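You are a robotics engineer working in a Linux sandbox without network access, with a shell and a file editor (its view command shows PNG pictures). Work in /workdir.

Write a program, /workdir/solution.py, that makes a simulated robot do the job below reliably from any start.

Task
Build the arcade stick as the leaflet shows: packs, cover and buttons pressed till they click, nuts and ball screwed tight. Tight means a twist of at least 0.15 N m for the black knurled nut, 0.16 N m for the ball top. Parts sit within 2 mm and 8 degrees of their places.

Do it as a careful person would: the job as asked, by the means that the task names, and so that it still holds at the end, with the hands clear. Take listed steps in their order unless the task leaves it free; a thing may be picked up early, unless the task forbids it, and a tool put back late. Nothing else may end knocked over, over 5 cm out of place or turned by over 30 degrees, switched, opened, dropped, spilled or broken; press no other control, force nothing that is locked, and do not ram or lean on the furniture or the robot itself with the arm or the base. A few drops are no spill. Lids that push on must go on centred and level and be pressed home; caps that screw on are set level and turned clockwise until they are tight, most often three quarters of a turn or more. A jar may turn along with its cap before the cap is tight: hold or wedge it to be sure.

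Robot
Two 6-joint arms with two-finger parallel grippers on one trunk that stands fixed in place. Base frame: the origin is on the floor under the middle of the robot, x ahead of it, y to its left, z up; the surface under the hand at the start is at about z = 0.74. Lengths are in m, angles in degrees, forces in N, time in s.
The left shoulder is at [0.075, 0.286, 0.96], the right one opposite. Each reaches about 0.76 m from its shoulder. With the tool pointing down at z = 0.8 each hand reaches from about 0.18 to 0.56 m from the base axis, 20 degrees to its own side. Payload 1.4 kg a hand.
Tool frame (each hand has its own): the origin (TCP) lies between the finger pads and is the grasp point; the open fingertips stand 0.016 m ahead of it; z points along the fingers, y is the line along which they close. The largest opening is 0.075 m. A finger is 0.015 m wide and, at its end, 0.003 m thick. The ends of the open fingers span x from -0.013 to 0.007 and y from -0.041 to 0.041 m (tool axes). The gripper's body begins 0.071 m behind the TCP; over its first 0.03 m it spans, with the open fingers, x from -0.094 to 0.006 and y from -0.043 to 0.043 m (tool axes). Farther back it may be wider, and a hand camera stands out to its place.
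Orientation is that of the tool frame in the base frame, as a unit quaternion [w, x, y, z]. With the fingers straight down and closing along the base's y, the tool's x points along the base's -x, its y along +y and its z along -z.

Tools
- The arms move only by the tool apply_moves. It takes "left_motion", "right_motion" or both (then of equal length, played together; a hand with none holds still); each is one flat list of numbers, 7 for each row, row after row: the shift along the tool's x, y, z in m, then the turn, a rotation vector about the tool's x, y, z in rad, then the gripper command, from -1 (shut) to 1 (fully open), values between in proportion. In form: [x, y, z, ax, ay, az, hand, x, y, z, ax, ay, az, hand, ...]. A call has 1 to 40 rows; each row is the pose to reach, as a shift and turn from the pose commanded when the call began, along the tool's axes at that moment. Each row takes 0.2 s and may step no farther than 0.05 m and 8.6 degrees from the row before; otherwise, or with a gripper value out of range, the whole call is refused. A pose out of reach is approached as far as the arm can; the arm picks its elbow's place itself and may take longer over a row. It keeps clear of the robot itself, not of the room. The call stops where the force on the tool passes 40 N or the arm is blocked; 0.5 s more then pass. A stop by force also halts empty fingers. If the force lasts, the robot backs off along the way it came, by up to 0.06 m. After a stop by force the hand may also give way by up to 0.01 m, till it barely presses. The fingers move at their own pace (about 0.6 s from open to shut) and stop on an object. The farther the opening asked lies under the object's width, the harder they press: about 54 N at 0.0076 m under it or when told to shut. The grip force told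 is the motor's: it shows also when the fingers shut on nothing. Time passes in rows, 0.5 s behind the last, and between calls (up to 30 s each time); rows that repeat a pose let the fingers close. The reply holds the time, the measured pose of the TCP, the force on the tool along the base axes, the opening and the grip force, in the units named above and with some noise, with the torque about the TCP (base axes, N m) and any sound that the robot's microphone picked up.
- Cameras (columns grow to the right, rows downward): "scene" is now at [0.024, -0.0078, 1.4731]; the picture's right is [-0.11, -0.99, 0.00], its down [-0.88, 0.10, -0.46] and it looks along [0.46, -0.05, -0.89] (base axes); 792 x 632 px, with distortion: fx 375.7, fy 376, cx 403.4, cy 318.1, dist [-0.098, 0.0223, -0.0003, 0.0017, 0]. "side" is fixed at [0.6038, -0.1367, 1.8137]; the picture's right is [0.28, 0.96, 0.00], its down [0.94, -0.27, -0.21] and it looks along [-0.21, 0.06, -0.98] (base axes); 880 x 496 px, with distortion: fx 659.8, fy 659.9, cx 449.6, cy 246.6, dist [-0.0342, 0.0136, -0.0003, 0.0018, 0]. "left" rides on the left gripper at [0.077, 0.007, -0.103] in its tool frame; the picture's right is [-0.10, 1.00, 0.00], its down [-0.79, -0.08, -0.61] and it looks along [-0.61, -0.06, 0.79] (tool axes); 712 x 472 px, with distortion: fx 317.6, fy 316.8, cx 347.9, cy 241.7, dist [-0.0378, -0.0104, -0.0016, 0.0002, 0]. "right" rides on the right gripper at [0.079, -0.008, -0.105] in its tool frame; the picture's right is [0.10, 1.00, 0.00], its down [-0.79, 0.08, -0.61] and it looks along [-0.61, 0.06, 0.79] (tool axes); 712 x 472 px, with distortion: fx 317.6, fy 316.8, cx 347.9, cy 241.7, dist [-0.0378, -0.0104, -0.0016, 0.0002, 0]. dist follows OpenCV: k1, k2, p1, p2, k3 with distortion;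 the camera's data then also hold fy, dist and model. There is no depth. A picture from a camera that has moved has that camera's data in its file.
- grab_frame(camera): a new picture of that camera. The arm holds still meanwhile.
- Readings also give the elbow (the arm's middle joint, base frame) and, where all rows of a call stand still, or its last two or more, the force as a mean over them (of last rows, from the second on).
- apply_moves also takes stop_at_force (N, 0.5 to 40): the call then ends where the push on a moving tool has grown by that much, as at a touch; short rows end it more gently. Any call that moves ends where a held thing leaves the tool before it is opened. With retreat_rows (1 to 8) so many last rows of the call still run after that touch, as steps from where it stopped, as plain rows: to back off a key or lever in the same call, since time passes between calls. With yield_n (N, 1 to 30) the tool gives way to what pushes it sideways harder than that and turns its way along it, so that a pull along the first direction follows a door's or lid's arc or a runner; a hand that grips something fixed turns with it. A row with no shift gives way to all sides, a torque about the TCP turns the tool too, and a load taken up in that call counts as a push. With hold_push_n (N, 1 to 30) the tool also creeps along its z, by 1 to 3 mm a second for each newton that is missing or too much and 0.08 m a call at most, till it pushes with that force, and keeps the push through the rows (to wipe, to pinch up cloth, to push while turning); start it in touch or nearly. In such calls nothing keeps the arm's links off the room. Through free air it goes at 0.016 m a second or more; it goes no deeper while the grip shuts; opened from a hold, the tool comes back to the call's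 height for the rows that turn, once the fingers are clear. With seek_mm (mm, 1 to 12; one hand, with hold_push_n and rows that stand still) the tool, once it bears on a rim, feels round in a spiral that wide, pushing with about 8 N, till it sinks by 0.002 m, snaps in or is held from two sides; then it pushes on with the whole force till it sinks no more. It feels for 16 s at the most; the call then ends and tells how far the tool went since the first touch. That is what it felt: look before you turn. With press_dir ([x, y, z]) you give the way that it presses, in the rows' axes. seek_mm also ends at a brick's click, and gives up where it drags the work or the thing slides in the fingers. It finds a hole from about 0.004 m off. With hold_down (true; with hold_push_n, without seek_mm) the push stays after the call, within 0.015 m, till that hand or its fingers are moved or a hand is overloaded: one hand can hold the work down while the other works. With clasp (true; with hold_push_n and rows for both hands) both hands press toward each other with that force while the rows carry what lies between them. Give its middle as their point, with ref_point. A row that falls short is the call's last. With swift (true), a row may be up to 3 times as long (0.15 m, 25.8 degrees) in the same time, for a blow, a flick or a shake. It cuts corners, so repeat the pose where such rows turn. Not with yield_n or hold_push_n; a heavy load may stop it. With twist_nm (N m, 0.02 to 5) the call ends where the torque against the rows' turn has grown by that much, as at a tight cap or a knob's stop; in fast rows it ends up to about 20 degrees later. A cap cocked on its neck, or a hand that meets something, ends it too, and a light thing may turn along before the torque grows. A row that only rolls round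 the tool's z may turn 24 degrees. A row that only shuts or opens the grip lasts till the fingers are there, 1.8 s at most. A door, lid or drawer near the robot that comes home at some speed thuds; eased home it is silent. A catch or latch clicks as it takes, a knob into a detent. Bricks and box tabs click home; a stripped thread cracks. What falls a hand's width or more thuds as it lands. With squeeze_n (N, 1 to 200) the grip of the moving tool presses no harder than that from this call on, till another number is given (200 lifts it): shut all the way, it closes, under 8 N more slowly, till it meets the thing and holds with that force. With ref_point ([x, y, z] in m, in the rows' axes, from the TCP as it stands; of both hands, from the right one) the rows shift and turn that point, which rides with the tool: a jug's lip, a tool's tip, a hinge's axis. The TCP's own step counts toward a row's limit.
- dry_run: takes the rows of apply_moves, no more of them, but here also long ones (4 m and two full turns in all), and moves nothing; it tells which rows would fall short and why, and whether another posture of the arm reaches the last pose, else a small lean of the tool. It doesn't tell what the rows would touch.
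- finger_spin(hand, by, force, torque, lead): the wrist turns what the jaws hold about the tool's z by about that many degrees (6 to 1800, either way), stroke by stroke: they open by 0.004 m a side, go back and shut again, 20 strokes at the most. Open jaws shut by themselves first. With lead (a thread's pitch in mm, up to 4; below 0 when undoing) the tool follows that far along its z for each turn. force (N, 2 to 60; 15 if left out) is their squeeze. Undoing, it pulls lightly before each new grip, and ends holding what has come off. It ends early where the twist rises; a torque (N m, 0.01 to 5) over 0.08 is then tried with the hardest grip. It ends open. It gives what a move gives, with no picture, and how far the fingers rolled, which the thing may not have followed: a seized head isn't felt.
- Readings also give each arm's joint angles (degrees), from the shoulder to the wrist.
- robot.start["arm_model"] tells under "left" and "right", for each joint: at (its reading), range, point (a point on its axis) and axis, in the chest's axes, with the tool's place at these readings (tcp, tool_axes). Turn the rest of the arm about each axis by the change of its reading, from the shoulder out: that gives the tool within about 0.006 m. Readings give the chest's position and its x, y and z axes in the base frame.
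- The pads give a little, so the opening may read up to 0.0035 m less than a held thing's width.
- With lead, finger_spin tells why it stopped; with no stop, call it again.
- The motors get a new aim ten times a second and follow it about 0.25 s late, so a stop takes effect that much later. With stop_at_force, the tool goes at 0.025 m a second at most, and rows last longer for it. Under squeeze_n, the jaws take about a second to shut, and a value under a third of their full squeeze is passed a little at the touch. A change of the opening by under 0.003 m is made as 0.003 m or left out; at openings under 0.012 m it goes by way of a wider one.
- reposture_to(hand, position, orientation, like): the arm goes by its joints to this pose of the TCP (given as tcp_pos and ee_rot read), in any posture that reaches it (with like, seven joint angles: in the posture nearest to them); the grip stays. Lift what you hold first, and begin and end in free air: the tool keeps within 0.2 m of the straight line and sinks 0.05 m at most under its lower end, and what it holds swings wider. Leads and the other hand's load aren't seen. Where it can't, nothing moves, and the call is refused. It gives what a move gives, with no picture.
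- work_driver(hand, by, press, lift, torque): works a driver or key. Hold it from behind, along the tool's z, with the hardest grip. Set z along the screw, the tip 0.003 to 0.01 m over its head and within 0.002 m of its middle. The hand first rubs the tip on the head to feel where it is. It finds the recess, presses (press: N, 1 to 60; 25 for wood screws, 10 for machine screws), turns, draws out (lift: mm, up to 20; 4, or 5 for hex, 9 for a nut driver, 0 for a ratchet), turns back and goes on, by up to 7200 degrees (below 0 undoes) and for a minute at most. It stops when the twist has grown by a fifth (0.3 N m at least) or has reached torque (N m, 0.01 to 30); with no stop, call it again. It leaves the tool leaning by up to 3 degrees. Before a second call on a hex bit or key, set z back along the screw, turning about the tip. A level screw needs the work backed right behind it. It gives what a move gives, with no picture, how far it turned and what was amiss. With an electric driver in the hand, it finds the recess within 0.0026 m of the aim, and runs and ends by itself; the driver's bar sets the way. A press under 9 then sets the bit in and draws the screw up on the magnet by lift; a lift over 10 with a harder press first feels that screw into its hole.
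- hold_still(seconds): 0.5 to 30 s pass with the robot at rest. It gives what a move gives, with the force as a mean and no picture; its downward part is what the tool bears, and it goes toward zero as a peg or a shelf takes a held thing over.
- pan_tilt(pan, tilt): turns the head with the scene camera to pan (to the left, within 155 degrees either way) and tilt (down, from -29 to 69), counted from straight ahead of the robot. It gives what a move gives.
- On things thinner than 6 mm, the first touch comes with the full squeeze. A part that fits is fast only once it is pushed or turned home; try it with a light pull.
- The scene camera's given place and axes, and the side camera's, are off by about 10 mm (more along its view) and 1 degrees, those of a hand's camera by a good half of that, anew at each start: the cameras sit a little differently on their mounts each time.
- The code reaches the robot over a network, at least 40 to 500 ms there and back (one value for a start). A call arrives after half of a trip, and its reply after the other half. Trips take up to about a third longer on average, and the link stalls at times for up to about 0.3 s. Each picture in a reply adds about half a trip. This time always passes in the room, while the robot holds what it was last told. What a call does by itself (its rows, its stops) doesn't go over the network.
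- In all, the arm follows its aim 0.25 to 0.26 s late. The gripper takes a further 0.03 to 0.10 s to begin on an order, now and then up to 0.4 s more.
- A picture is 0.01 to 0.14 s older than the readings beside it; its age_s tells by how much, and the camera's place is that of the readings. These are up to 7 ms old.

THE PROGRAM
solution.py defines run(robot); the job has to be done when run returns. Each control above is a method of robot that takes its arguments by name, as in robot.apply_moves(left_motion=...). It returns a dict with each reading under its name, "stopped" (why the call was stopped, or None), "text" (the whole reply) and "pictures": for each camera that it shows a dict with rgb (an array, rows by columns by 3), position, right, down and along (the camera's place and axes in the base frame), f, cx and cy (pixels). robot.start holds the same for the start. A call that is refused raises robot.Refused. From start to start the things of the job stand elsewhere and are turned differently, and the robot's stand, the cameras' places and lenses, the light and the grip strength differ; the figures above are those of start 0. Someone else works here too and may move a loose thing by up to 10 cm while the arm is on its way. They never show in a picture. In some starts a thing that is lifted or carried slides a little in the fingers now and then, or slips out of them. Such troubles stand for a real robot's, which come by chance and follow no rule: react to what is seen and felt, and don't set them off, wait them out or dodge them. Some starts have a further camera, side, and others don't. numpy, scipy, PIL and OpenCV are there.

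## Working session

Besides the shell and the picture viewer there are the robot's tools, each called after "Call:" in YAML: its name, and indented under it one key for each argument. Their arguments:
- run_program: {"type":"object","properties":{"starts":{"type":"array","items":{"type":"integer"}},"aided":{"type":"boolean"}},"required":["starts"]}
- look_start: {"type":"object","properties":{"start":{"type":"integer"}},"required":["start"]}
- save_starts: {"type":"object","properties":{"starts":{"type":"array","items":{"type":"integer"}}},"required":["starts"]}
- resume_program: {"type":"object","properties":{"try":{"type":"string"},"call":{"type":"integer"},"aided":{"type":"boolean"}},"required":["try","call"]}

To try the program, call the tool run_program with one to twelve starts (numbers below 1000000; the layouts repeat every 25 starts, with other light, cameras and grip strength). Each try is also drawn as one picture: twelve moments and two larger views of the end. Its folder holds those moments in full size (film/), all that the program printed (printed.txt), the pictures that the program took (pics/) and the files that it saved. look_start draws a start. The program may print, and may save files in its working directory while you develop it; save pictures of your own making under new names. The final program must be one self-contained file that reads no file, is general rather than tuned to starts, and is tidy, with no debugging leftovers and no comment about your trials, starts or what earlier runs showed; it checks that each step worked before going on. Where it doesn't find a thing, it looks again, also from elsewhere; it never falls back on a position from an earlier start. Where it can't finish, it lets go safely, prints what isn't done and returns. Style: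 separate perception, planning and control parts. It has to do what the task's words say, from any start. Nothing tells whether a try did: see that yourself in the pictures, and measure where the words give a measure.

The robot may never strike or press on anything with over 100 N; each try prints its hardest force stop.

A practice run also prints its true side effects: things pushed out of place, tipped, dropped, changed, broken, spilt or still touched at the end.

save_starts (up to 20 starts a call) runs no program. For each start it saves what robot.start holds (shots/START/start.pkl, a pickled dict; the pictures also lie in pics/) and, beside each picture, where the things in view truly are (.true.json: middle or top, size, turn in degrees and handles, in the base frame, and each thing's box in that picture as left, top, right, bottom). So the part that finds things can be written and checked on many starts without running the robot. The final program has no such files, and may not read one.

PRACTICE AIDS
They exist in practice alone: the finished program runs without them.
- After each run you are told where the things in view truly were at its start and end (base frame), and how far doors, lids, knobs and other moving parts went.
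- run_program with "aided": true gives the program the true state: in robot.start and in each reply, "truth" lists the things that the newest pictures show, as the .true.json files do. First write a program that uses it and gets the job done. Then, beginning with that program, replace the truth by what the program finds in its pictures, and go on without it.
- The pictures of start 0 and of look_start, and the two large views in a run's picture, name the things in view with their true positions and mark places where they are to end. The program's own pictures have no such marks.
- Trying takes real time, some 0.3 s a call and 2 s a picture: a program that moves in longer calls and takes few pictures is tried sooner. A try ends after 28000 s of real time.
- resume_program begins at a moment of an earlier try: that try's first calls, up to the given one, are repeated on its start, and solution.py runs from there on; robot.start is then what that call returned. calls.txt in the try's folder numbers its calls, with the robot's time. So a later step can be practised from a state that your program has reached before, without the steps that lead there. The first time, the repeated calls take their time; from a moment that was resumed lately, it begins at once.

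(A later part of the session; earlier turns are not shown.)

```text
mishap: the blue button did not go in
mishap: the blue button did not go in
mishap: the blue button did not go in
mishap: the blue button did not go in
mishap: the green button did not go in
mishap: the green button did not go in
mishap: the green button did not go in
mishap: the green button did not go in
mishap: the blue button did not go in
mishap: the blue button did not go in
mishap: the blue button did not go in
mishap: the blue button did not go in
mishap: the red button did not go in
mishap: the red button did not go in
mishap: the red button did not go in
mishap: the red button did not go in
mishap: the yellow button did not go in
mishap: the yellow button did not go in
mishap: the yellow button did not go in
mishap: the yellow button did not go in
The arcade stick is built.

start 356: the program ran to its end; ended at 2682 s after 1225 calls; force stops 0; side effects: none; picture: runs/014_start356/film.png
truly, at the start (base frame, m): lever unit middle [0.445, 0.225, 0.782], turned -90.0 degrees; shaft sleeve middle [0.538, 0.388, 0.746], turned 128.0 degrees; dust washer middle [0.335, 0.265, 0.758], turned -90.0 degrees; battery pack middle [0.479, 0.329, 0.757], turned -86.0 degrees; encoder module middle [0.425, 0.343, 0.757], turned 4.0 degrees; bay cover middle [0.27, 0.29, 0.755], turned -90.0 degrees; black knurled nut middle [0.261, -0.039, 0.755], turned 48.0 degrees; black knurled nut middle [0.277, 0.053, 0.755], turned -152.0 degrees; ball top middle [0.333, 0.335, 0.765], turned -90.0 degrees; small white button middle [0.511, -0.398, 0.753], turned 27.0 degrees; small orange button middle [0.519, -0.318, 0.762], turned 103.0 degrees; small white button middle [0.298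, -0.266, 0.762], turned 167.0 degrees; large red button middle [0.43, -0.396, 0.756], turned -1.0 degrees; large yellow button middle [0.392, -0.177, 0.762], turned -154.0 degrees; large green button middle [0.398, -0.267, 0.762], turned -19.0 degrees; large blue button middle [0.248, -0.223, 0.762], turned -108.0 degrees
truly, at the end (base frame, m): lever unit middle [0.393, 0.095, 0.806], turned -94.0 degrees; shaft sleeve middle [0.374, 0.109, 0.815], turned 139.0 degrees; dust washer middle [0.255, 0.043, 0.749], turned 149.0 degrees; battery pack middle [0.484, 0.098, 0.799], turned -95.0 degrees; encoder module middle [0.479, 0.043, 0.799], turned -95.0 degrees; bay cover middle [0.482, 0.072, 0.805], turned -95.0 degrees; black knurled nut middle [0.248, -0.009, 0.755], turned 11.0 degrees; black knurled nut middle [0.435, 0.091, 0.808], turned -14.0 degrees; ball top middle [0.265, 0.105, 0.765], turned 135.0 degrees; small white button middle [0.464, -0.123, 0.792], turned -98.0 degrees; small orange button middle [0.463, -0.084, 0.806], turned -97.0 degrees; small white button middle [0.449, -0.314, 0.762], turned 95.0 degrees; large red button middle [0.377, -0.078, 0.792], turned 68.0 degrees; large yellow button middle [0.419, -0.045, 0.792], turned -145.0 degrees; large green button middle [0.37, -0.003, 0.792], turned -92.0 degrees; large blue button middle [0.381, -0.041, 0.792], turned -14.0 degrees
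mishap: the left arm was stopped: stopped in row 28 (left hand): the held thing left the tool; the commanded pose is now the measured one
mishap: the left arm was stopped: stopped in row 14 (left hand): the held thing left the tool; the commanded pose is now the measured one
mishap: the left arm was stopped: stopped in row 29 (left hand): the held thing left the tool; the commanded pose is now the measured one
mishap: the left arm was stopped: stopped in row 16 (left hand): the held thing left the tool; the commanded pose is now the measured one
mishap: the knurled nut did not go in
mishap: the knurled nut did not go in
mishap: the knurled nut did not go in
mishap: the knurled nut did not go in
mishap: the dust washer did not go in
mishap: no hand can take the dust washer
mishap: the fingers missed the dust washer
mishap: the fingers missed the dust washer
mishap: the ball top did not go in
mishap: the ball top did not go in
mishap: the ball top did not go in
mishap: the ball top did not go in
mishap: the white button did not go in
mishap: no hand can take the white button
mishap: the white button has slid in the fingers
mishap: the white button is no longer where it was
mishap: the white button did not go in
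mishap: the fingers missed the red button
mishap: the fingers missed the red button
The arcade stick is built.

start 357: the program ran to its end; ended at 4535 s after 2320 calls; force stops 0; side effects: none; picture: runs/014_start357/film.png
truly, at the start (base frame, m): lever unit middle [0.595, 0.175, 0.782], turned -90.0 degrees; shaft sleeve middle [0.647, 0.23, 0.762], turned 179.0 degrees; dust washer middle [0.485, 0.215, 0.758], turned -90.0 degrees; battery pack middle [0.483, 0.321, 0.757], turned -32.0 degrees; encoder module middle [0.411, 0.137, 0.757], turned -114.0 degrees; bay cover middle [0.42, 0.24, 0.755], turned -90.0 degrees; black knurled nut middle [0.449, -0.238, 0.755], turned 179.0 degrees; black knurled nut middle [0.575, 0.248, 0.755], turned 33.0 degrees; ball top middle [0.554, 0.425, 0.758], turned 167.0 degrees; small white button middle [0.465, -0.435, 0.753], turned 158.0 degrees; small orange button middle [0.649, -0.241, 0.762], turned -96.0 degrees; small white button middle [0.51, -0.23, 0.762], turned 46.0 degrees; large red button middle [0.555, -0.303, 0.762], turned -90.0 degrees; large yellow button middle [0.426, -0.405, 0.762], turned 78.0 degrees; large green button middle [0.42, -0.053, 0.762], turned -157.0 degrees; large blue button middle [0.385, -0.299, 0.762], turned 20.0 degrees
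truly, at the end (base frame, m): lever unit middle [0.524, 0.052, 0.806], turned -90.0 degrees; shaft sleeve middle [0.524, 0.052, 0.815], turned 79.0 degrees; dust washer middle [0.523, 0.052, 0.802], turned 90.0 degrees; battery pack middle [0.614, 0.064, 0.799], turned -90.0 degrees; bay cover middle [0.614, 0.038, 0.805], turned -90.0 degrees; black knurled nut middle [0.482, 0.053, 0.808], turned 167.0 degrees; black knurled nut middle [0.566, 0.053, 0.808], turned 60.0 degrees; ball top middle [0.524, 0.052, 0.85], turned -166.0 degrees; small white button middle [0.406, 0.01, 0.762], turned 164.0 degrees; small orange button middle [0.415, 0.158, 0.762], turned 174.0 degrees; small white button middle [0.406, 0.068, 0.762], turned 39.0 degrees; large red button middle [0.41, -0.121, 0.762], turned -78.0 degrees; large yellow button middle [0.518, -0.158, 0.792], turned 120.0 degrees; large green button middle [0.411, -0.064, 0.762], turned -25.0 degrees; large blue button middle [0.424, -0.385, 0.762], turned -56.0 degrees; large green button middle [0.48, -0.348, 0.762], turned 98.0 degrees
: stopped in row 21 (left hand): the held thing left the tool; the commanded pose is now the measured one
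mishap: no hand can take the knurled nut
mishap: no shaft sleeve was found
mishap: no hand can take the dust washer
mishap: the left arm was stopped: stopped in row 26 (left hand): the held thing left the tool; the commanded pose is now the measured one
mishap: the left arm was stopped: stopped in row 27 (left hand): the held thing left the tool; the commanded pose is now the measured one
mishap: the left arm was stopped: stopped in row 16 (left hand): the held thing left the tool; the commanded pose is now the measured one
mishap: the left arm was stopped: stopped in row 27 (left hand): the held thing left the tool; the commanded pose is now the measured one
mishap: no hand can take the white button
mishap: the white button did not go in
mishap: no hand can take the white button
mishap: the white button could not be turned the right way
mishap: the orange button could not be turned the right way
mishap: no hand can take the orange button
mishap: no hand can take the orange button
mishap: the orange button could not be turned the right way
mishap: no hand can take the white button
mishap: the white button is no longer where it was
mishap: no hand can take the white button
mishap: no hand can take the white button
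mishap: the fingers missed the red button
mishap: the fingers missed the red button
mishap: the fingers missed the red button
mishap: no hand can take the red button
mishap: no hand can take the yellow button
mishap: the fingers missed the yellow button
mishap: the yellow button could not be turned the right way
mishap: the yellow button could not be turned the right way
mishap: the green button did not go in
mishap: the green button did not go in
mishap: the green button did not go in
mishap: the green button could not be turned the right way
mishap: no hand can take the blue button
mishap: the blue button could not be turned the right way
mishap: the blue button could not be turned the right way
mishap: no hand can take the blue button
mishap: the fingers missed the green button
mishap: no hand can take the green button
mishap: no hand can take the green button
mishap: no hand can take the green button
mishap: no hand can take the blue button
mishap: the fingers missed the blue button
mishap: the fingers missed the blue button
mishap: no hand can take the blue button
mishap: the right arm was stopped: out of reach
The arcade stick is built.

start 358: the program ran to its end; ended at 3305 s after 1422 calls; force stops 0; side effects: none; picture: runs/014_start358/film.png
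truly, at the start (base frame, m): lever unit middle [0.613, 0.171, 0.782], turned -34.0 degrees; shaft sleeve middle [0.424, -0.151, 0.762], turned 102.0 degrees; dust washer middle [0.485, 0.165, 0.758], turned -90.0 degrees; battery pack middle [0.639, 0.262, 0.757], turned 173.0 degrees; encoder module middle [0.558, 0.262, 0.757], turned -4.0 degrees; bay cover middle [0.398, 0.22, 0.755], turned 73.0 degrees; black knurled nut middle [0.388, 0.085, 0.755], turned -39.0 degrees; black knurled nut middle [0.492, 0.213, 0.755], turned -104.0 degrees; ball top middle [0.496, 0.263, 0.765], turned 76.0 degrees; small white button middle [0.585, -0.415, 0.762], turned -99.0 degrees; small orange button middle [0.576, -0.342, 0.762], turned -170.0 degrees; small white button middle [0.435, -0.356, 0.762], turned 124.0 degrees; large red button middle [0.655, -0.392, 0.762], turned -6.0 degrees; large yellow button middle [0.635, -0.451, 0.762], turned -88.0 degrees; large green button middle [0.501, -0.387, 0.762], turned 74.0 degrees; large blue button middle [0.378, -0.299, 0.762], turned -2.0 degrees
truly, at the end (base frame, m): lever unit middle [0.523, 0.003, 0.806], turned -90.0 degrees; shaft sleeve middle [0.523, 0.003, 0.815], turned 111.0 degrees; dust washer middle [0.523, 0.003, 0.802], turned 52.0 degrees; battery pack middle [0.613, 0.015, 0.799], turned -90.0 degrees; encoder module middle [0.613, -0.04, 0.799], turned -90.0 degrees; bay cover middle [0.425, 0.219, 0.755], turned -120.0 degrees; black knurled nut middle [0.481, 0.004, 0.808], turned -98.0 degrees; black knurled nut middle [0.565, 0.004, 0.808], turned -110.0 degrees; ball top middle [0.523, 0.003, 0.85], turned 60.0 degrees; small white button middle [0.404, 0.031, 0.762], turned -18.0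 degrees; small orange button middle [0.401, -0.077, 0.762], turned -38.0 degrees; small white button middle [0.401, -0.027, 0.762], turned -59.0 degrees; large red button middle [0.547, -0.096, 0.792], turned 170.0 degrees; large yellow button middle [0.561, -0.133, 0.792], turned -97.0 degrees; large green button middle [0.561, -0.17, 0.792], turned -79.0 degrees; large blue button middle [0.523, -0.133, 0.792], turned 66.0 degrees
mishap: the bay cover did not go in
mishap: the bay cover is no longer where it was
mishap: the bay cover is no longer where it was
mishap: the bay cover is no longer where it was
mishap: the lever unit has left the fingers
mishap: no hand can take the shaft sleeve
mishap: the shaft sleeve did not go in
mishap: the shaft sleeve did not go in
mishap: no ball top was found
mishap: the left arm was stopped: stopped in row 25 (left hand): the held thing left the tool; the commanded pose is now the measured one
mishap: no hand can take the white button
mishap: the white button is no longer where it was
mishap: no hand can take the white button
mishap: the white button has slid in the fingers
mishap: no hand can take the orange button
mishap: no hand can take the orange button
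mishap: the orange button could not be turned the right way
mishap: no hand can take the orange button
mishap: no hand can take the white button
mishap: no hand can take the white button
mishap: no hand can take the white button
mishap: the white button is no longer where it was
mishap: no hand can take the red button
mishap: no hand can take the red button
mishap: no hand can take the red button
The arcade stick is built.

start 359: the program ran to its end; ended at 3443 s after 1671 calls; force stops 0; side effects: none; picture: runs/014_start359/film.png
truly, at the start (base frame, m): lever unit middle [0.445, 0.225, 0.782], turned -90.0 degrees; shaft sleeve middle [0.265, -0.051, 0.762], turned 79.0 degrees; dust washer middle [0.335, 0.265, 0.758], turned -90.0 degrees; battery pack middle [0.482, 0.365, 0.757], turned -61.0 degrees; encoder module middle [0.421, 0.291, 0.757], turned -58.0 degrees; bay cover middle [0.27, 0.29, 0.755], turned -90.0 degrees; black knurled nut middle [0.234, -0.097, 0.755], turned 65.0 degrees; black knurled nut middle [0.539, 0.264, 0.751], turned -96.0 degrees; ball top middle [0.378, 0.441, 0.757], turned 131.0 degrees; small white button middle [0.463, -0.306, 0.762], turned 124.0 degrees; small orange button middle [0.271, 0.097, 0.762], turned -139.0 degrees; small white button middle [0.238, 0.002, 0.762], turned -37.0 degrees; large red button middle [0.322, -0.339, 0.762], turned 148.0 degrees; large yellow button middle [0.54, -0.269, 0.758], turned -56.0 degrees; large green button middle [0.436, -0.18, 0.762], turned 68.0 degrees; large blue button middle [0.251, -0.357, 0.762], turned 120.0 degrees
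truly, at the end (base frame, m): lever unit middle [0.372, 0.104, 0.806], turned -90.0 degrees; shaft sleeve middle [0.373, 0.104, 0.815], turned -169.0 degrees; dust washer middle [0.373, 0.103, 0.802], turned 75.0 degrees; battery pack middle [0.463, 0.115, 0.799], turned -90.0 degrees; encoder module middle [0.463, 0.06, 0.799], turned -90.0 degrees; bay cover middle [0.463, 0.088, 0.805], turned -90.0 degrees; black knurled nut middle [0.415, 0.103, 0.808], turned 135.0 degrees; black knurled nut middle [0.451, 0.286, 0.755], turned -96.0 degrees; ball top middle [0.372, 0.104, 0.85], turned -159.0 degrees; small white button middle [0.257, -0.007, 0.762], turned 137.0 degrees; small orange button middle [0.267, 0.054, 0.762], turned 66.0 degrees; small white button middle [0.485, -0.236, 0.762], turned -153.0 degrees; large red button middle [0.428, -0.195, 0.762], turned 106.0 degrees; large yellow button middle [0.26, -0.062, 0.762], turned -27.0 degrees; large green button middle [0.359, 0.003, 0.792], turned 55.0 degrees; large blue button middle [0.373, -0.034, 0.792], turned 82.0 degrees
hap: no hand can take the knurled nut
mishap: the left arm was stopped: stopped in row 32 (left hand): the held thing left the tool; the commanded pose is now the measured one
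mishap: the left arm was stopped: stopped in row 30 (left hand): the held thing left the tool; the commanded pose is now the measured one
mishap: the left arm was stopped: stopped in row 15 (left hand): the held thing left the tool; the commanded pose is now the measured one
mishap: no hand can take the knurled nut
mishap: no hand can take the knurled nut
mishap: no hand can take the knurled nut
mishap: no hand can take the knurled nut
mishap: no hand can take the dust washer
mishap: the left arm was stopped: stopped in row 32 (left hand): the held thing left the tool; the commanded pose is now the measured one
mishap: the left arm was stopped: stopped in row 21 (left hand): the held thing left the tool; the commanded pose is now the measured one
mishap: the left arm was stopped: stopped in row 33 (left hand): the held thing left the tool; the commanded pose is now the measured one
mishap: the left arm was stopped: stopped in row 31 (left hand): the held thing left the tool; the commanded pose is now the measured one
mishap: the white button did not go in
mishap: the white button did not go in
mishap: no hand can take the white button
mishap: the white button did not go in
mishap: the orange button did not go in
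mishap: the orange button did not go in
mishap: the orange button did not go in
mishap: the orange button did not go in
mishap: the white button did not go in
mishap: the white button did not go in
mishap: the white button did not go in
mishap: the white button did not go in
mishap: the yellow button did not go in
mishap: the fingers missed the green button
mishap: the green button did not go in
mishap: the green button did not go in
mishap: the green button did not go in
mishap: the fingers missed the blue button
mishap: the blue button did not go in
mishap: no hand can take the blue button
mishap: the blue button did not go in
mishap: the green button did not go in
mishap: the blue button did not go in
mishap: the blue button did not go in
mishap: the red button did not go in
mishap: the red button did not go in
mishap: the red button did not go in
mishap: the red button did not go in
mishap: the fingers missed the yellow button
mishap: the yellow button did not go in
mishap: the yellow button did not go in
mishap: the yellow button did not go in
The arcade stick is built.

start 360: the program ran to its end; ended at 1887 s after 851 calls; force stops 0; side effects: none; picture: runs/014_start360/film.png
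truly, at the start (base frame, m): lever unit middle [0.48, 0.245, 0.782], turned 37.0 degrees; shaft sleeve middle [0.376, 0.138, 0.762], turned 158.0 degrees; dust washer middle [0.335, 0.215, 0.758], turned -90.0 degrees; battery pack middle [0.392, 0.342, 0.755], turned -66.0 degrees; encoder module middle [0.392, 0.207, 0.757], turned 124.0 degrees; bay cover middle [0.24, 0.249, 0.755], turned -107.0 degrees; black knurled nut middle [0.232, -0.072, 0.755], turned -93.0 degrees; black knurled nut middle [0.212, 0.037, 0.749], turned 129.0 degrees; ball top middle [0.367, 0.271, 0.765], turned 0.0 degrees; small white button middle [0.334, -0.318, 0.762], turned -63.0 degrees; small orange button middle [0.48, -0.246, 0.762], turned 166.0 degrees; small white button middle [0.469, -0.387, 0.762], turned -126.0 degrees; large red button middle [0.557, -0.301, 0.756], turned 101.0 degrees; large yellow button middle [0.318, -0.25, 0.762], turned 167.0 degrees; large green button middle [0.413, -0.391, 0.762], turned 103.0 degrees; large blue button middle [0.25, -0.155, 0.762], turned -70.0 degrees
truly, at the end (base frame, m): lever unit middle [0.373, 0.052, 0.806], turned -90.0 degrees; shaft sleeve middle [0.373, 0.052, 0.815], turned 76.0 degrees; dust washer middle [0.373, 0.051, 0.802], turned -156.0 degrees; battery pack middle [0.463, 0.064, 0.799], turned -90.0 degrees; encoder module middle [0.463, 0.009, 0.799], turned -90.0 degrees; bay cover middle [0.463, 0.032, 0.805], turned -90.0 degrees; black knurled nut middle [0.331, 0.053, 0.808], turned -178.0 degrees; black knurled nut middle [0.212, 0.037, 0.749], turned 129.0 degrees; ball top middle [0.373, 0.052, 0.85], turned -90.0 degrees; small white button middle [0.463, -0.084, 0.792], turned -177.0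 degrees; small orange button middle [0.463, -0.121, 0.792], turned 165.0 degrees; small white button middle [0.463, -0.158, 0.792], turned -38.0 degrees; large red button middle [0.373, -0.121, 0.792], turned -174.0 degrees; large yellow button middle [0.411, -0.084, 0.792], turned 167.0 degrees; large green button middle [0.359, -0.047, 0.792], turned 64.0 degrees; large blue button middle [0.405, -0.158, 0.792], turned -54.0 degrees
mishap: no hand can take the knurled nut
mishap: no hand can take the knurled nut
mishap: no hand can take the knurled nut
mishap: no hand can take the knurled nut
mishap: no hand can take the knurled nut
mishap: no hand can take the knurled nut
mishap: no hand can take the knurled nut
mishap: the left arm was stopped: stopped in row 32 (left hand): the held thing left the tool; the commanded pose is now the measured one
mishap: the left arm was stopped: stopped in row 21 (left hand): the held thing left the tool; the commanded pose is now the measured one
mishap: the left arm was stopped: stopped in row 15 (left hand): the held thing left the tool; the commanded pose is now the measured one
mishap: the left arm was stopped: stopped in row 15 (left hand): the held thing left the tool; the commanded pose is now the measured one
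mishap: the white button has slid in the fingers
mishap: the white button did not go in
mishap: the white button has slid in the fingers
mishap: the fingers missed the green button
mishap: the right arm was stopped: stopped in row 6 (right hand): the held thing left the tool; the commanded pose is now the measured one
The arcade stick is built.

start 361: the program ran to its end; ended at 3853 s after 1966 calls; force stops 0; side effects: none; picture: runs/014_start361/film.png
truly, at the start (base frame, m): lever unit middle [0.495, 0.275, 0.782], turned -90.0 degrees; shaft sleeve middle [0.324, 0.214, 0.762], turned 127.0 degrees; dust washer middle [0.385, 0.315, 0.758], turned -90.0 degrees; battery pack middle [0.468, 0.44, 0.755], turned 137.0 degrees; encoder module middle [0.382, 0.44, 0.754], turned -3.0 degrees; bay cover middle [0.302, 0.366, 0.755], turned -70.0 degrees; black knurled nut middle [0.267, 0.116, 0.75], turned -119.0 degrees; black knurled nut middle [0.28, 0.195, 0.755], turned -67.0 degrees; small white button middle [0.375, -0.289, 0.762], turned -64.0 degrees; small orange button middle [0.449, -0.215, 0.762], turned -3.0 degrees; small white button middle [0.394, -0.153, 0.762], turned 167.0 degrees; large red button middle [0.507, -0.144, 0.762], turned 44.0 degrees; large yellow button middle [0.306, -0.307, 0.762], turned 40.0 degrees; large green button middle [0.295, -0.061, 0.762], turned -135.0 degrees; large blue button middle [0.33, -0.133, 0.762], turned -2.0 degrees; large green button middle [0.517, -0.344, 0.756], turned -174.0 degrees
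truly, at the end (base frame, m): lever unit middle [0.42, 0.153, 0.806], turned -90.0 degrees; shaft sleeve middle [0.42, 0.153, 0.815], turned -99.0 degrees; dust washer middle [0.421, 0.152, 0.802], turned 141.0 degrees; battery pack middle [0.511, 0.164, 0.799], turned -90.0 degrees; encoder module middle [0.511, 0.109, 0.799], turned -90.0 degrees; bay cover middle [0.511, 0.138, 0.805], turned -90.0 degrees; black knurled nut middle [0.379, 0.152, 0.808], turned 46.0 degrees; black knurled nut middle [0.463, 0.153, 0.808], turned -147.0 degrees; ball top middle [0.687, 0.333, 0.757], turned -152.0 degrees; small white button middle [0.512, -0.058, 0.792], turned 98.0 degrees; small orange button middle [0.423, -0.155, 0.762], turned 86.0 degrees; small white button middle [0.512, 0.016, 0.792], turned 164.0 degrees; large red button middle [0.304, -0.037, 0.762], turned -4.0 degrees; large yellow button middle [0.416, -0.059, 0.792], turned 38.0 degrees; large green button middle [0.407, 0.052, 0.792], turned -95.0 degrees; large blue button middle [0.304, 0.038, 0.762], turned -55.0 degrees
mishap: the left arm was stopped: stopped in row 39 (left hand): the held thing left the tool; the commanded pose is now the measured one
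mishap: the left arm was stopped: stopped in row 33 (left hand): the held thing left the tool; the commanded pose is now the measured one
mishap: the left arm was stopped: stopped in row 33 (left hand): the held thing left the tool; the commanded pose is now the measured one
mishap: the left arm was stopped: stopped in row 15 (left hand): the held thing left the tool; the commanded pose is now the measured one
mishap: the left arm was stopped: stopped in row 38 (left hand): the held thing left the tool; the commanded pose is now the measured one
mishap: the left arm was stopped: stopped in row 38 (left hand): the held thing left the tool; the commanded pose is now the measured one
mishap: the left arm was stopped: stopped in row 37 (left hand): the held thing left the tool; the commanded pose is now the measured one
mishap: the left arm was stopped: stopped in row 21 (left hand): the held thing left the tool; the commanded pose is now the measured one
mishap: the shaft sleeve has slid in the fingers
mishap: the shaft sleeve has slid in the fingers
mishap: no hand can take the dust washer
mishap: no hand can take the ball top
mishap: no hand can take the ball top
mishap: no hand can take the ball top
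mishap: no hand can take the ball top
mishap: no hand can take the white button
mishap: no hand can take the white button
mishap: no hand can take the orange button
mishap: the orange button could not be turned the right way
mishap: the orange button could not be turned the right way
mishap: the orange button could not be turned the right way
mishap: the white button did not go in
mishap: the white button could not be turned the right way
mishap: the green button could not be turned the right way
mishap: the green button could not be turned the right way
mishap: the green button could not be turned the right way
mishap: the green button could not be turned the right way
mishap: the blue button could not be turned the right way
mishap: no hand can take the blue button
mishap: the blue button could not be turned the right way
mishap: the blue button could not be turned the right way
mishap: the red button could not be turned the right way
mishap: the red button has slid in the fingers
mishap: no hand can take the red button
mishap: the red button could not be turned the right way
The arcade stick is built.
```

```bash
cd /workdir; cat runs/014_start351/say.txt | cut -c1-210 | head -210
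```

```text
6 6s case [395.69 109.16 814.3 ] support 0.92
31 41s ===== 0 battery pack cpu 6
34 47s identify battery pack -> battery pack views 1 score 1.76 tilt 0 slant 24 [ 0.34 -0.5  -1.86] [482.77 435.84 755.14]
36 51s identify battery pack -> battery pack views 2 score 1.68 tilt 1 slant 32 [-0.23  0.48  1.04] [482.54 436.32 756.17]
36 51s identify encoder -> encoder views 1 score 1.84 tilt 0 slant 43 [ 0.17 -1.45 -0.06] [390.91 418.37 756.94]
36 51s take battery pack left cost 5.9 lean 38 width 0.048 skew 0
38 55s identify battery pack -> battery pack views 3 score 1.55 tilt 1 slant 56 [-0.12 -0.04  0.13] [482.43 436.28 756.3 ]
39 60s at grasp [-0.75 -1.08 -0.87  0.04  0.22 -0.09]
40 62s gripped 0.0466 50.6 0.048
42 63s held battery pack evidence 0.64 (0.64) support 0.50 64 [ 0.16 -0.03 -0.06  0.08 -0.69 -0.33]
42 63s hover cost 1.7 lean 37
44 66s held battery pack evidence 0.69 (0.69) support 0.53 64 [ 0.    0.06  0.02  0.01  0.38 -0.06]
45 72s lowered to 2.0 [ 0.07 -1.12  5.94  0.29 -0.16 -0.06] [-1.4, 0.2, 4.1]
46 73s push 12 [-2.1   0.95 -3.49 -0.07  0.63 -0.04] [2.6, -0.9, 7.5]
47 74s push 17 [-3.98  0.96 -6.91 -0.06  0.94 -0.13] [3.9, -0.6, 11.3]
48 76s    >> apply_moves stopped in row 3 (left hand): the arm was blocked; the commanded pose is now the measured one heard: snap
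48 76s push 22 [ 0.28 -0.09 -6.   -0.02  0.11 -0.06] [-2.7, 1.1, 5.5]
51 79s   done battery pack fast True
51 79s ===== 1 encoder cpu 10
54 83s identify encoder -> encoder views 1 score 1.70 tilt 0 slant 23 [-1.19  0.36  0.03] [389.72 418.73 756.97]
54 83s identify lever unit -> lever unit views 1 score 1.99 tilt 0 slant 48 [ 0.05 -2.33 -0.05] [438.61 323.71 782.45]
54 83s identify shaft sleeve -> shaft sleeve views 1 score 1.53 tilt 1 slant 26 [-1.34 -3.15 -0.02] [379.24 468.27 762.48]
54 83s take encoder left cost 0.0 lean 0 width 0.028 skew 0
56 86s identify encoder -> encoder views 2 score 1.47 tilt 0 slant 28 [ 0.2   0.09 -0.41] [389.92 418.82 756.56]
57 90s at grasp [ 0.48 -0.27  0.42  0.15 -0.1  -0.41]
58 91s gripped 0.027 50.9 0.028
60 93s held encoder evidence 0.98 (0.98) support 0.61 63 [-0.49 -0.15  0.39 -0.04 -0.15 -0.46]
60 93s hover cost 0.0 lean 0
62 96s held encoder evidence 0.86 (0.86) support 0.53 64 [ 0.16  0.05 -0.21  0.05  0.05 -0.  ]
63 101s lowered to 2.0 [-0.48 -1.87  5.36  0.23 -0.14 -0.15] [-0.7, -0.4, 2.8]
64 102s push 12 [-0.88 -0.82 -4.22 -0.35  0.18 -0.05] [2.5, 0.1, 9.9]
65 103s    >> apply_moves None heard: snap
65 103s push 17 [-1.25 -0.69 -9.07 -0.33  0.44  0.01] [0.6, -0.5, 14.3]
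68 107s   done encoder fast True
68 107s ===== 2 bay cover cpu 12
70 110s identify bay cover -> bay cover views 1 score 0.97 tilt 15 slant 22 [-4.79 -1.04 -1.75] [233.7  340.5  753.25]
70 110s identify ball top -> ball top views 1 score 1.67 tilt 1 slant 46 [ 1.85  4.26 -3.51] [239.83 449.39 761.59]
70 110s bore False 0.01 shown 1000 turned 0 tilt 0 [ 0.03  0.11 -0.13]
70 110s identify dust washer -> dust washer views 1 score 1.25 tilt 0 slant 46 [2.35 3.25 0.05] [329.07 363.91 757.75]
72 113s identify bay cover -> bay cover views 2 score 1.08 tilt 0 slant 32 [-1.07  1.37  2.4 ] [232.63 341.87 755.65]
72 113s identify knurled nut -> knurled nut views 1 score 1.76 tilt 0 slant 43 [-0.42 -0.33 -0.02] [333.64 317.25 754.98]
72 113s take bay cover left cost 0.7 lean 8 width 0.042 skew 0
74 118s identify bay cover -> bay cover views 3 score 1.15 tilt 0 slant 21 [ 0.22  0.08 -0.18] [232.85 341.96 755.47]
75 123s at grasp [-1.1   0.8  -0.1   0.14  0.17  0.01]
76 124s gripped 0.0407 51.4 0.042
78 125s held bay cover evidence 0.79 (0.79) support 0.77 66 [ 0.67  0.05  0.53 -0.13 -0.08  0.07]
78 125s hover cost 0.1 lean 8
80 132s held bay cover evidence 0.82 (0.82) support 0.80 66 [ 0.07 -0.02  0.09  0.04 -0.02  0.07]
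81 137s lowered to 6.0 [ 2.68 -2.69  4.24 -0.31 -0.34 -0.33] [0.5, 0.6, 0.3]
82 142s lowered to -2.0 [ 0.44 -0.5   1.22  0.08 -0.15 -0.13] [2.1, -1.2, 1.7]
84 144s press left lean 0
87 150s    >> apply_moves None heard: snap
87 150s push 26 [-1.84 -1.15 -5.56 -0.27  0.57 -0.05] [-0.6, 1.2, 24.9]
89 153s   done bay cover fast True
89 153s ===== 3 lever unit cpu 15
91 154s identify lever unit -> lever unit views 1 score 2.49 tilt 0 slant 25 [-0.13 -0.31  0.34] [438.49 323.41 782.79]
91 154s take lever unit left cost 0.0 lean 0 width 0.009000000000000001 skew 0
93 158s identify lever unit -> lever unit views 2 score 2.35 tilt 0 slant 27 [-0.12  0.53  0.68] [438.37 323.94 783.47]
94 163s at grasp [ 0.2   0.75 -0.53 -0.08 -0.06  0.02]
95 164s gripped 0.0081 51.0 0.009000000000000001
97 165s held lever unit evidence 1.00 (1.00) support 0.55 163 [-0.83  0.07  0.9   0.12 -0.73  0.09]
97 165s hover cost 0.0 lean 1
99 168s held lever unit evidence 1.06 (1.06) support 0.60 166 [ 0.07 -0.08 -0.1  -0.16  0.01 -0.03]
100 173s lowered to 19.7 [-0.68 -0.76 15.8   0.2   0.42 -0.24] [0.3, 0.1, -1.8]
101 178s lowered to 8.3 [ 0.13 -0.64  5.88  0.19  0.28 -0.  ] [0.0, 0.8, -1.3]
102 183s lowered to -3.0 [-0.38 -0.27  0.3   0.06 -0.11 -0.25] [0.8, 0.2, 1.1]
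106 187s seated lever unit evidence 0.98 support 0.49 257 [-0.37  0.33  0.92  0.3  -0.18  0.19]
106 187s SEATED lever unit
106 187s   truth [([0.373, 0.203, 0.806], -90.0, 0)]
106 187s   done lever unit fast False
106 187s ===== 4 knurled nut cpu 16
108 190s identify knurled nut -> knurled nut views 1 score 1.74 tilt 0 slant 31 [0.6  0.55 0.07] [334.23 317.8  755.05]
108 190s take knurled nut left cost 0.0 lean 0 width 0.022 skew 0
110 192s identify knurled nut -> knurled nut views 2 score 1.78 tilt 0 slant 29 [-0.08  0.06  0.14] [334.15 317.87 755.19]
111 197s at grasp [-0.94  0.4  -0.3  -0.2   0.05  0.07]
112 198s gripped 0.0207 51.1 0.022
114 199s held knurled nut evidence 0.79 (0.79) support 0.53 49 [-0.96 -0.1   0.38 -0.02 -0.59 -0.  ]
114 199s hover cost 0.0 lean 1
116 202s held knurled nut evidence 1.01 (0.94) support 0.62 52 [-2.38 -0.05  3.    0.02 -8.82  0.  ]
116 202s hover cost 0.1 lean 9
118 206s held knurled nut evidence 1.06 (1.06) support 0.60 52 [ 0.28 -0.02 -0.51  0.    0.73  0.  ]
119 211s lowered to 2.0 [ 1.26 -0.14  4.6  -0.23 -0.27  0.02] [-0.6, 1.5, 1.6]
122 222s pull 11.056905984651587 [0.0, 0.3, -2.3]
123 223s hover cost 0.1 lean 9
125 227s held knurled nut evidence 1.29 (1.29) support 0.70 53 [ 0.42 -0.06  0.23  0.03  1.04  0.  ]
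126 232s lowered to 2.0 [ 0.37  0.79  5.39  0.05 -0.06  0.3 ] [0.6, -0.2, 3.1]
128 238s pull 10.395251688163464 [-0.9, 0.1, -2.2]
129 238s hover cost 0.1 lean 8
131 242s held knurled nut evidence 1.36 (1.36) support 0.72 53 [ 0.14  0.05 -0.3   0.04  0.78  0.  ]
132 248s lowered to 2.0 [ 0.23 -0.93  5.82 -0.21 -0.01 -0.13] [3.0, -1.2, 2.2]
134 253s pull 10.490824929914266 [-0.4, -0.5, -1.7]
135 254s hover cost 0.1 lean 7
137 261s held knurled nut evidence 1.20 (1.20) support 0.65 53 [-0.01 -0.03  0.05 -0.01  0.96 -0.  ]
138 266s lowered to 2.0 [ 1.41  0.4   1.9   0.16 -0.25  0.08] [2.7, 0.5, 3.0]
141 277s pull 1.1416153483354563 [2.7, 0.1, -10.6]
144 280s screw left sweep 230.0 lean 0
148 294s stroke lag [-0.2  -0.86  0.33 -0.35 -0.09 -0.85] work 0.42 [-0.06, 0.17, 0.01] [1.8, 0.0, 2.3] 0.0207 [-0.01 -0.99  0.43]
149 303s stroke lag [-0.18 -0.71  0.3  -0.63  0.25 -0.55] work 0.33 [-0.04, -0.02, 0.05] [-0.8, -0.4, 0.8] 0.0204 [-0.82 -1.32  0.96]
150 311s stroke lag [-0.01 -0.72  0.13 -0.33  0.28 -0.14] work 0.21 [0.13, 0.36, 0.04] [3.5, -0.9, 0.3] 0.0207 [-0.14 -0.65  0.34]
151 320s stroke lag [-0.09 -0.79  0.28 -0.58  0.5  -0.46] work 0.33 [0.08, 0.38, 0.07] [4.6, -1.3, 0.5] 0.0207 [-0.92 -1.53  0.31]
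152 329s stroke lag [-0.09 -0.94  0.43 -0.6   0.09 -0.63] work 0.43 [-0.15, -0.14, 0.06] [-0.9, 0.5, 0.2] 0.0204 [-0.12 -0.52  0.27]
153 338s stroke lag [-0.01 -0.99  0.47 -0.72  0.29 -0.36] work 0.40 [-0.12, -0.16, 0.08] [0.3, -0.7, -0.4] 0.0207 [-0.33 -0.54 -0.02]
154 346s stroke lag [-0.19 -0.95  0.5  -0.74  0.08 -0.62] work 0.45 [-0.15, 0.04, 0.05] [3.7, -0.7, -0.8] 0.0207 [-0.4  -1.02  0.46]
155 355s stroke lag [-0.31 -0.62  0.02 -0.3   0.19 -0.28] work 0.19 [-0.07, 0.12, 0.06] [-0.4, -1.0, -0.7] 0.0204 [-1.01 -2.    0.53]
156 355s   truth [([0.415, 0.202, 0.808], -175.0, 0)]
157 363s stroke lag [-0.05 -0.99  0.54 -0.41  0.72 -2.1 ] work 0.73 [0.13, 0.21, 0.27] [5.2, -1.6, -0.5] 0.0207 [-0.3  -1.74  0.01]
158 363s   truth [([0.415, 0.202, 0.808], 22.0, 0)]
159 371s    >> apply_moves stopped in row 34 (left hand): the held thing left the tool; the commanded pose is now the measured one 
159 371s MISHAP the left arm was stopped: stopped in row 34 (left hand): the held thing left the tool; the commanded pose is now the measured one
161 373s ===== 4 knurled nut cpu 19
161 373s screw left sweep 230.0 lean 0
166 387s stroke lag [ 0.   -0.66  0.31 -0.31  0.31 -2.35] work 0.64 [-0.09, -0.01, 0.3] [-1.0, -0.9, -0.3] 0.0207 [-0.73 -0.84  1.07]
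167 387s   truth [([0.415, 0.202, 0.808], 20.0, 0)]
168 395s    >> apply_moves stopped in row 33 (left hand): the held thing left the tool; the commanded pose is now the measured one 
168 395s MISHAP the left arm was stopped: stopped in row 33 (left hand): the held thing left the tool; the commanded pose is now the measured one
170 398s ===== 4 knurled nut cpu 19
170 398s screw left sweep 230.0 lean 0
175 410s    >> apply_moves stopped in row 17 (left hand): the held thing left the tool; the commanded pose is now the measured one 
175 410s MISHAP the left arm was stopped: stopped in row 17 (left hand): the held thing left the tool; the commanded pose is now the measured one
177 412s ===== 4 knurled nut cpu 20
177 412s screw left sweep 230.0 lean 0
182 425s    >> apply_moves stopped in row 17 (left hand): the held thing left the tool; the commanded pose is now the measured one 
182 425s MISHAP the left arm was stopped: stopped in row 17 (left hand): the held thing left the tool; the commanded pose is now the measured one
184 427s GAVE UP carry_out
184 427s ===== 5 knurled nut cpu 20
187 431s identify knurled nut -> knurled nut views 1 score 1.98 tilt 3 slant 24 [ 2.04 -1.26  0.01] [248.25 156.19 755.01]
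187 431s identify red button -> red button views 1 score 1.60 tilt 0 slant 50 [ 0.16 -1.04  0.02] [249.89  49.01 762.52]
187 431s take knurled nut left cost 0.0 lean 3 width 0.022 skew 0
189 434s identify knurled nut -> knurled nut views 2 score 1.96 tilt 3 slant 25 [-0.12  0.05  0.03] [248.13 156.24 755.04]
189 434s identify red button -> red button views 1 score 1.52 tilt 0 slant 10 [-0.36 -1.32  0.06] [256.88 213.37 762.56]
190 439s at grasp [ 0.86 -0.78  0.12 -0.01 -0.14 -0.11]
191 440s gripped 0.0207 51.0 0.022
193 441s held knurled nut evidence 1.04 (1.04) support 0.68 48 [-0.95 -0.12 -1.4  -0.01 -0.88 -0.  ]
193 441s hover cost 0.1 lean 1
195 444s held knurled nut evidence 1.34 (1.16) support 0.74 53 [-0.58 -0.01  0.78  0.04 -8.3   0.  ]
195 444s hover cost 0.1 lean 9
197 445s held knurled nut evidence 1.33 (1.33) support 0.71 53 [-0.17 -0.    0.32 -0.02  0.94 -0.  ]
198 450s lowered to 2.0 [-0.61 -1.28  3.2   0.13  0.06 -0.24] [1.7, 0.6, 2.3]
200 455s pull 1.0844760229480332 [2.8, 0.5, -13.2]
203 458s screw left sweep 230.0 lean 8
207 471s stroke lag [-0.29 -1.15  0.55  0.04  0.68 -0.37] work 0.16 [-0.21, -0.15, 0.06] [0.6, -0.7, 0.1] 0.0204 [-2.68 -1.03 -0.41]
209 481s stroke lag [-0.28 -0.79  0.41  0.14  0.91 -0.41] work 0.15 [0.1, -0.06, 0.05] [0.1, -0.7, -1.2] 0.0207 [-2.51 -0.74  0.64]
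211 491s stroke lag [-0.25 -0.97  0.47  0.16  0.9  -0.61] work 0.19 [-0.06, 0.05, -0.01] [0.1, -0.3, -0.5] 0.0204 [-2.48 -0.55  0.07]
213 500s stroke lag [-0.49 -0.75  0.32  0.33  0.73 -0.89] work 0.23 [-0.19, 0.0, 0.05] [0.1, -0.2, -0.5] 0.0204 [-2.59 -1.09  0.63]
215 510s stroke lag [-0.39 -1.05  0.61  0.19  0.61 -0.8 ] work 0.24 [-0.28, -0.03, 0.04] [2.6, -0.7, 0.0] 0.0207 [-1.6  -0.6   0.34]
217 520s stroke lag [-0.26 -0.95  0.53  0.14  0.88 -0.68] work 0.21 [-0.05, -0.03, 0.03] [0.6, -0.7, -0.1] 0.0204 [-2.18 -0.62  0.37]
219 530s stroke lag [-0.37 -0.74  0.25  0.57  0.52 -0.85] work 0.22 [0.13, 0.23, 0.08] [4.0, -1.9, 0.0] 0.0204 [-1.6 -0.2  0.5]
221 540s stroke lag [-0.39 -0.96  0.68 -0.1   0.83 -0.62] work 0.20 [-0.31, -0.02, 0.04] [0.5, -0.6, 0.5] 0.0207 [-2.3  -1.11  0.88]
222 540s   truth [([0.329, 0.202, 0.808], -104.0, 0)]
224 550s stroke lag [-0.33 -0.82  0.34  0.36  0.84 -0.32] work 0.13 [0.05, 0.22, 0.05] [1.5, -0.8, -0.2] 0.0204 [-2.09 -1.03  0.33]
225 550s   truth [([0.329, 0.202, 0.808], 25.0, 0)]
227 560s stroke lag [-0.16 -0.95  0.65  0.2   0.91 -1.53] work 0.36 [-0.04, -0.07, 0.14] [0.5, -0.5, -1.8] 0.0204 [-1.47 -0.2   0.83]
228 560s   truth [([0.329, 0.202, 0.808], -39.0, 0)]
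230 570s stroke lag [-0.41 -0.72  0.35  0.66  0.66 -1.64] work 0.37 [-0.02, -0.03, 0.15] [0.3, -0.1, 0.0] 0.0207 [-1.28 -0.74  0.89]
231 570s   truth [([0.329, 0.202, 0.808], -41.0, 0)]
235 574s seated knurled nut evidence 1.15 support 0.78 79 [-0.29 -0.1  -0.14  1.08 -0.32  0.01]
235 574s SEATED knurled nut
235 574s   truth [([0.329, 0.202, 0.808], -41.0, 0)]
235 574s   done knurled nut fast True
235 574s ===== 6 shaft sleeve cpu 23
237 577s identify shaft sleeve -> shaft sleeve views 1 score 1.38 tilt 0 slant 22 [0.76 1.89 0.04] [380.   470.16 762.52]
239 580s identify shaft sleeve -> shaft sleeve views 2 score 1.47 tilt 0 slant 32 [-0.05 -0.15 -0.33] [379.95 470.01 762.19]
239 580s take shaft sleeve left cost 1.6 lean 0 width 0.014 skew 0
241 582s identify shaft sleeve -> shaft sleeve views 3 score 1.37 tilt 0 slant 29 [ 0.02 -0.04 -0.09] [379.97 469.97 762.1 ]
242 588s at grasp [-0.4  -0.08  0.76  0.   -0.05  0.07]
243 588s gripped 0.0129 50.6 0.014
245 590s held shaft sleeve evidence 1.02 (1.02) support 0.70 34 [-0.32 -0.1  -0.41 -0.04  0.04 -0.01]
245 590s hover cost 1.7 lean 7
247 594s held shaft sleeve evidence 0.71 (0.59) support 0.43 32 [-1.89  0.01 -1.26  0.02 -8.6   0.  ]
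247 594s hover cost 2.0 lean 16
249 598s held shaft sleeve evidence 0.76 (0.76) support 0.40 32 [-0.23  0.04  0.12  0.   -0.07  0.  ]
250 604s lowered to 32.7 [ 1.32 -0.14 40.38  0.63 -0.38 -0.29] [0.6, -1.2, 5.0]
251 605s hover cost 2.0 lean 16
253 606s held shaft sleeve evidence 0.73 (0.73) support 0.38 32 [ 0.02 -0.01  0.05 -0.01  0.24 -0.  ]
254 611s lowered to 32.7 [ 0.22 -1.67 39.55  0.21 -0.36 -0.01] [-1.3, 1.3, 4.6]
255 612s hover cost 2.0 lean 16
257 614s held shaft sleeve evidence 0.72 (0.72) support 0.37 32 [0.03 0.01 0.09 0.01 0.12 0.  ]
258 619s lowered to 32.7 [ 0.54 -0.75 40.31  0.13 -0.21 -0.01] [4.1, -2.5, 5.6]
259 620s hover cost 1.9 lean 16
261 623s held shaft sleeve evidence 0.78 (0.78) support 0.41 32 [ 0.17 -0.02  0.02  0.04  0.72  0.01]
262 628s lowered to 32.7 [ 0.37 -3.44 33.   -0.19  0.05 -0.15] [1.7, -0.8, 1.5]
263 633s lowered to 21.3 [-1.51 -3.97 22.63 -0.3   0.26 -0.31] [2.3, -2.1, 2.5]
264 638s lowered to 10.0 [-1.21 -2.83 19.37 -0.08 -0.16 -0.22] [-0.5, -2.4, 7.8]
265 640s hover cost 1.9 lean 15
267 641s held shaft sleeve evidence 0.75 (0.75) support 0.40 32 [-0.17  0.02  0.06 -0.04 -0.38 -0.01]
268 646s lowered to 32.7 [ 1.83 -0.17 40.2   0.51 -0.84 -0.09] [1.9, -1.9, 4.8]
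269 647s hover cost 1.9 lean 15
271 649s held shaft sleeve evidence 0.76 (0.76) support 0.39 32 [-0.04 -0.    0.02 -0.02 -0.05 -0.01]
272 654s lowered to 32.7 [-1.05 -2.98 32.34 -0.37  0.19  0.02] [0.0, 0.3, 0.6]
273 659s lowered to 21.3 [-0.29 -2.57 22.31 -0.57  0.19 -0.05] [1.5, -2.0, 2.8]
274 664s lowered to 10.0 [ 0.22 -2.68 19.47 -0.03 -0.41 -0.13] [0.6, -1.3, 5.4]
275 666s MISHAP the shaft sleeve did not go in
277 668s ===== 6 shaft sleeve cpu 27
277 668s set down [453.16 321.05 778.33] cost 7.8 lean 15 tilt 0
283 682s identify shaft sleeve -> shaft sleeve views 1 score 1.48 tilt 0 slant 23 [ 0.28 -4.89  0.46] [452.89 316.4  762.49]
283 682s take shaft sleeve left cost 1.6 lean 0 width 0.014 skew 0
285 685s identify shaft sleeve -> shaft sleeve views 2 score 1.44 tilt 0 slant 28 [-0.04  0.14 -0.22] [452.86 316.55 762.27]
285 685s take shaft sleeve left cost 2.6 lean 0 width 0.014 skew 0
287 687s identify shaft sleeve -> shaft sleeve views 3 score 1.37 tilt 0 slant 30 [ 0.05  0.04 -0.04] [452.91 316.58 762.23]
288 692s at grasp [ 2.32  0.04  0.73  0.04 -0.47  0.11]
289 693s gripped 0.0122 50.8 0.014
291 695s held shaft sleeve evidence 1.00 (1.00) support 0.79 34 [-0.05  0.03 -0.14 -0.08  0.12  0.  ]
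291 695s hover cost 1.6 lean 0
293 698s held shaft sleeve evidence 0.78 (0.78) support 0.61 32 [ 0.23 -0.09  0.01  0.1  -0.05 -0.  ]
294 703s lowered to 32.7 [-0.   -2.89 33.02  0.05  0.18 -0.57] [2.2, 0.3, 2.7]
295 708s lowered to 21.3 [-0.8  -1.73 20.48 -0.01  0.02  0.01] [1.2, -0.1, 1.2]
296 713s lowered to 10.0 [-0.93 -1.19  9.03  0.15  0.27  0.01] [2.7, -0.5, 0.9]
300 718s seated shaft sleeve evidence 0.45 support 0.33 83 [-0.06  0.07 -0.34  0.55 -0.03 -0.02]
300 718s SEATED shaft sleeve
300 718s   truth [([0.371, 0.203, 0.815], -21.0, 0)]
```

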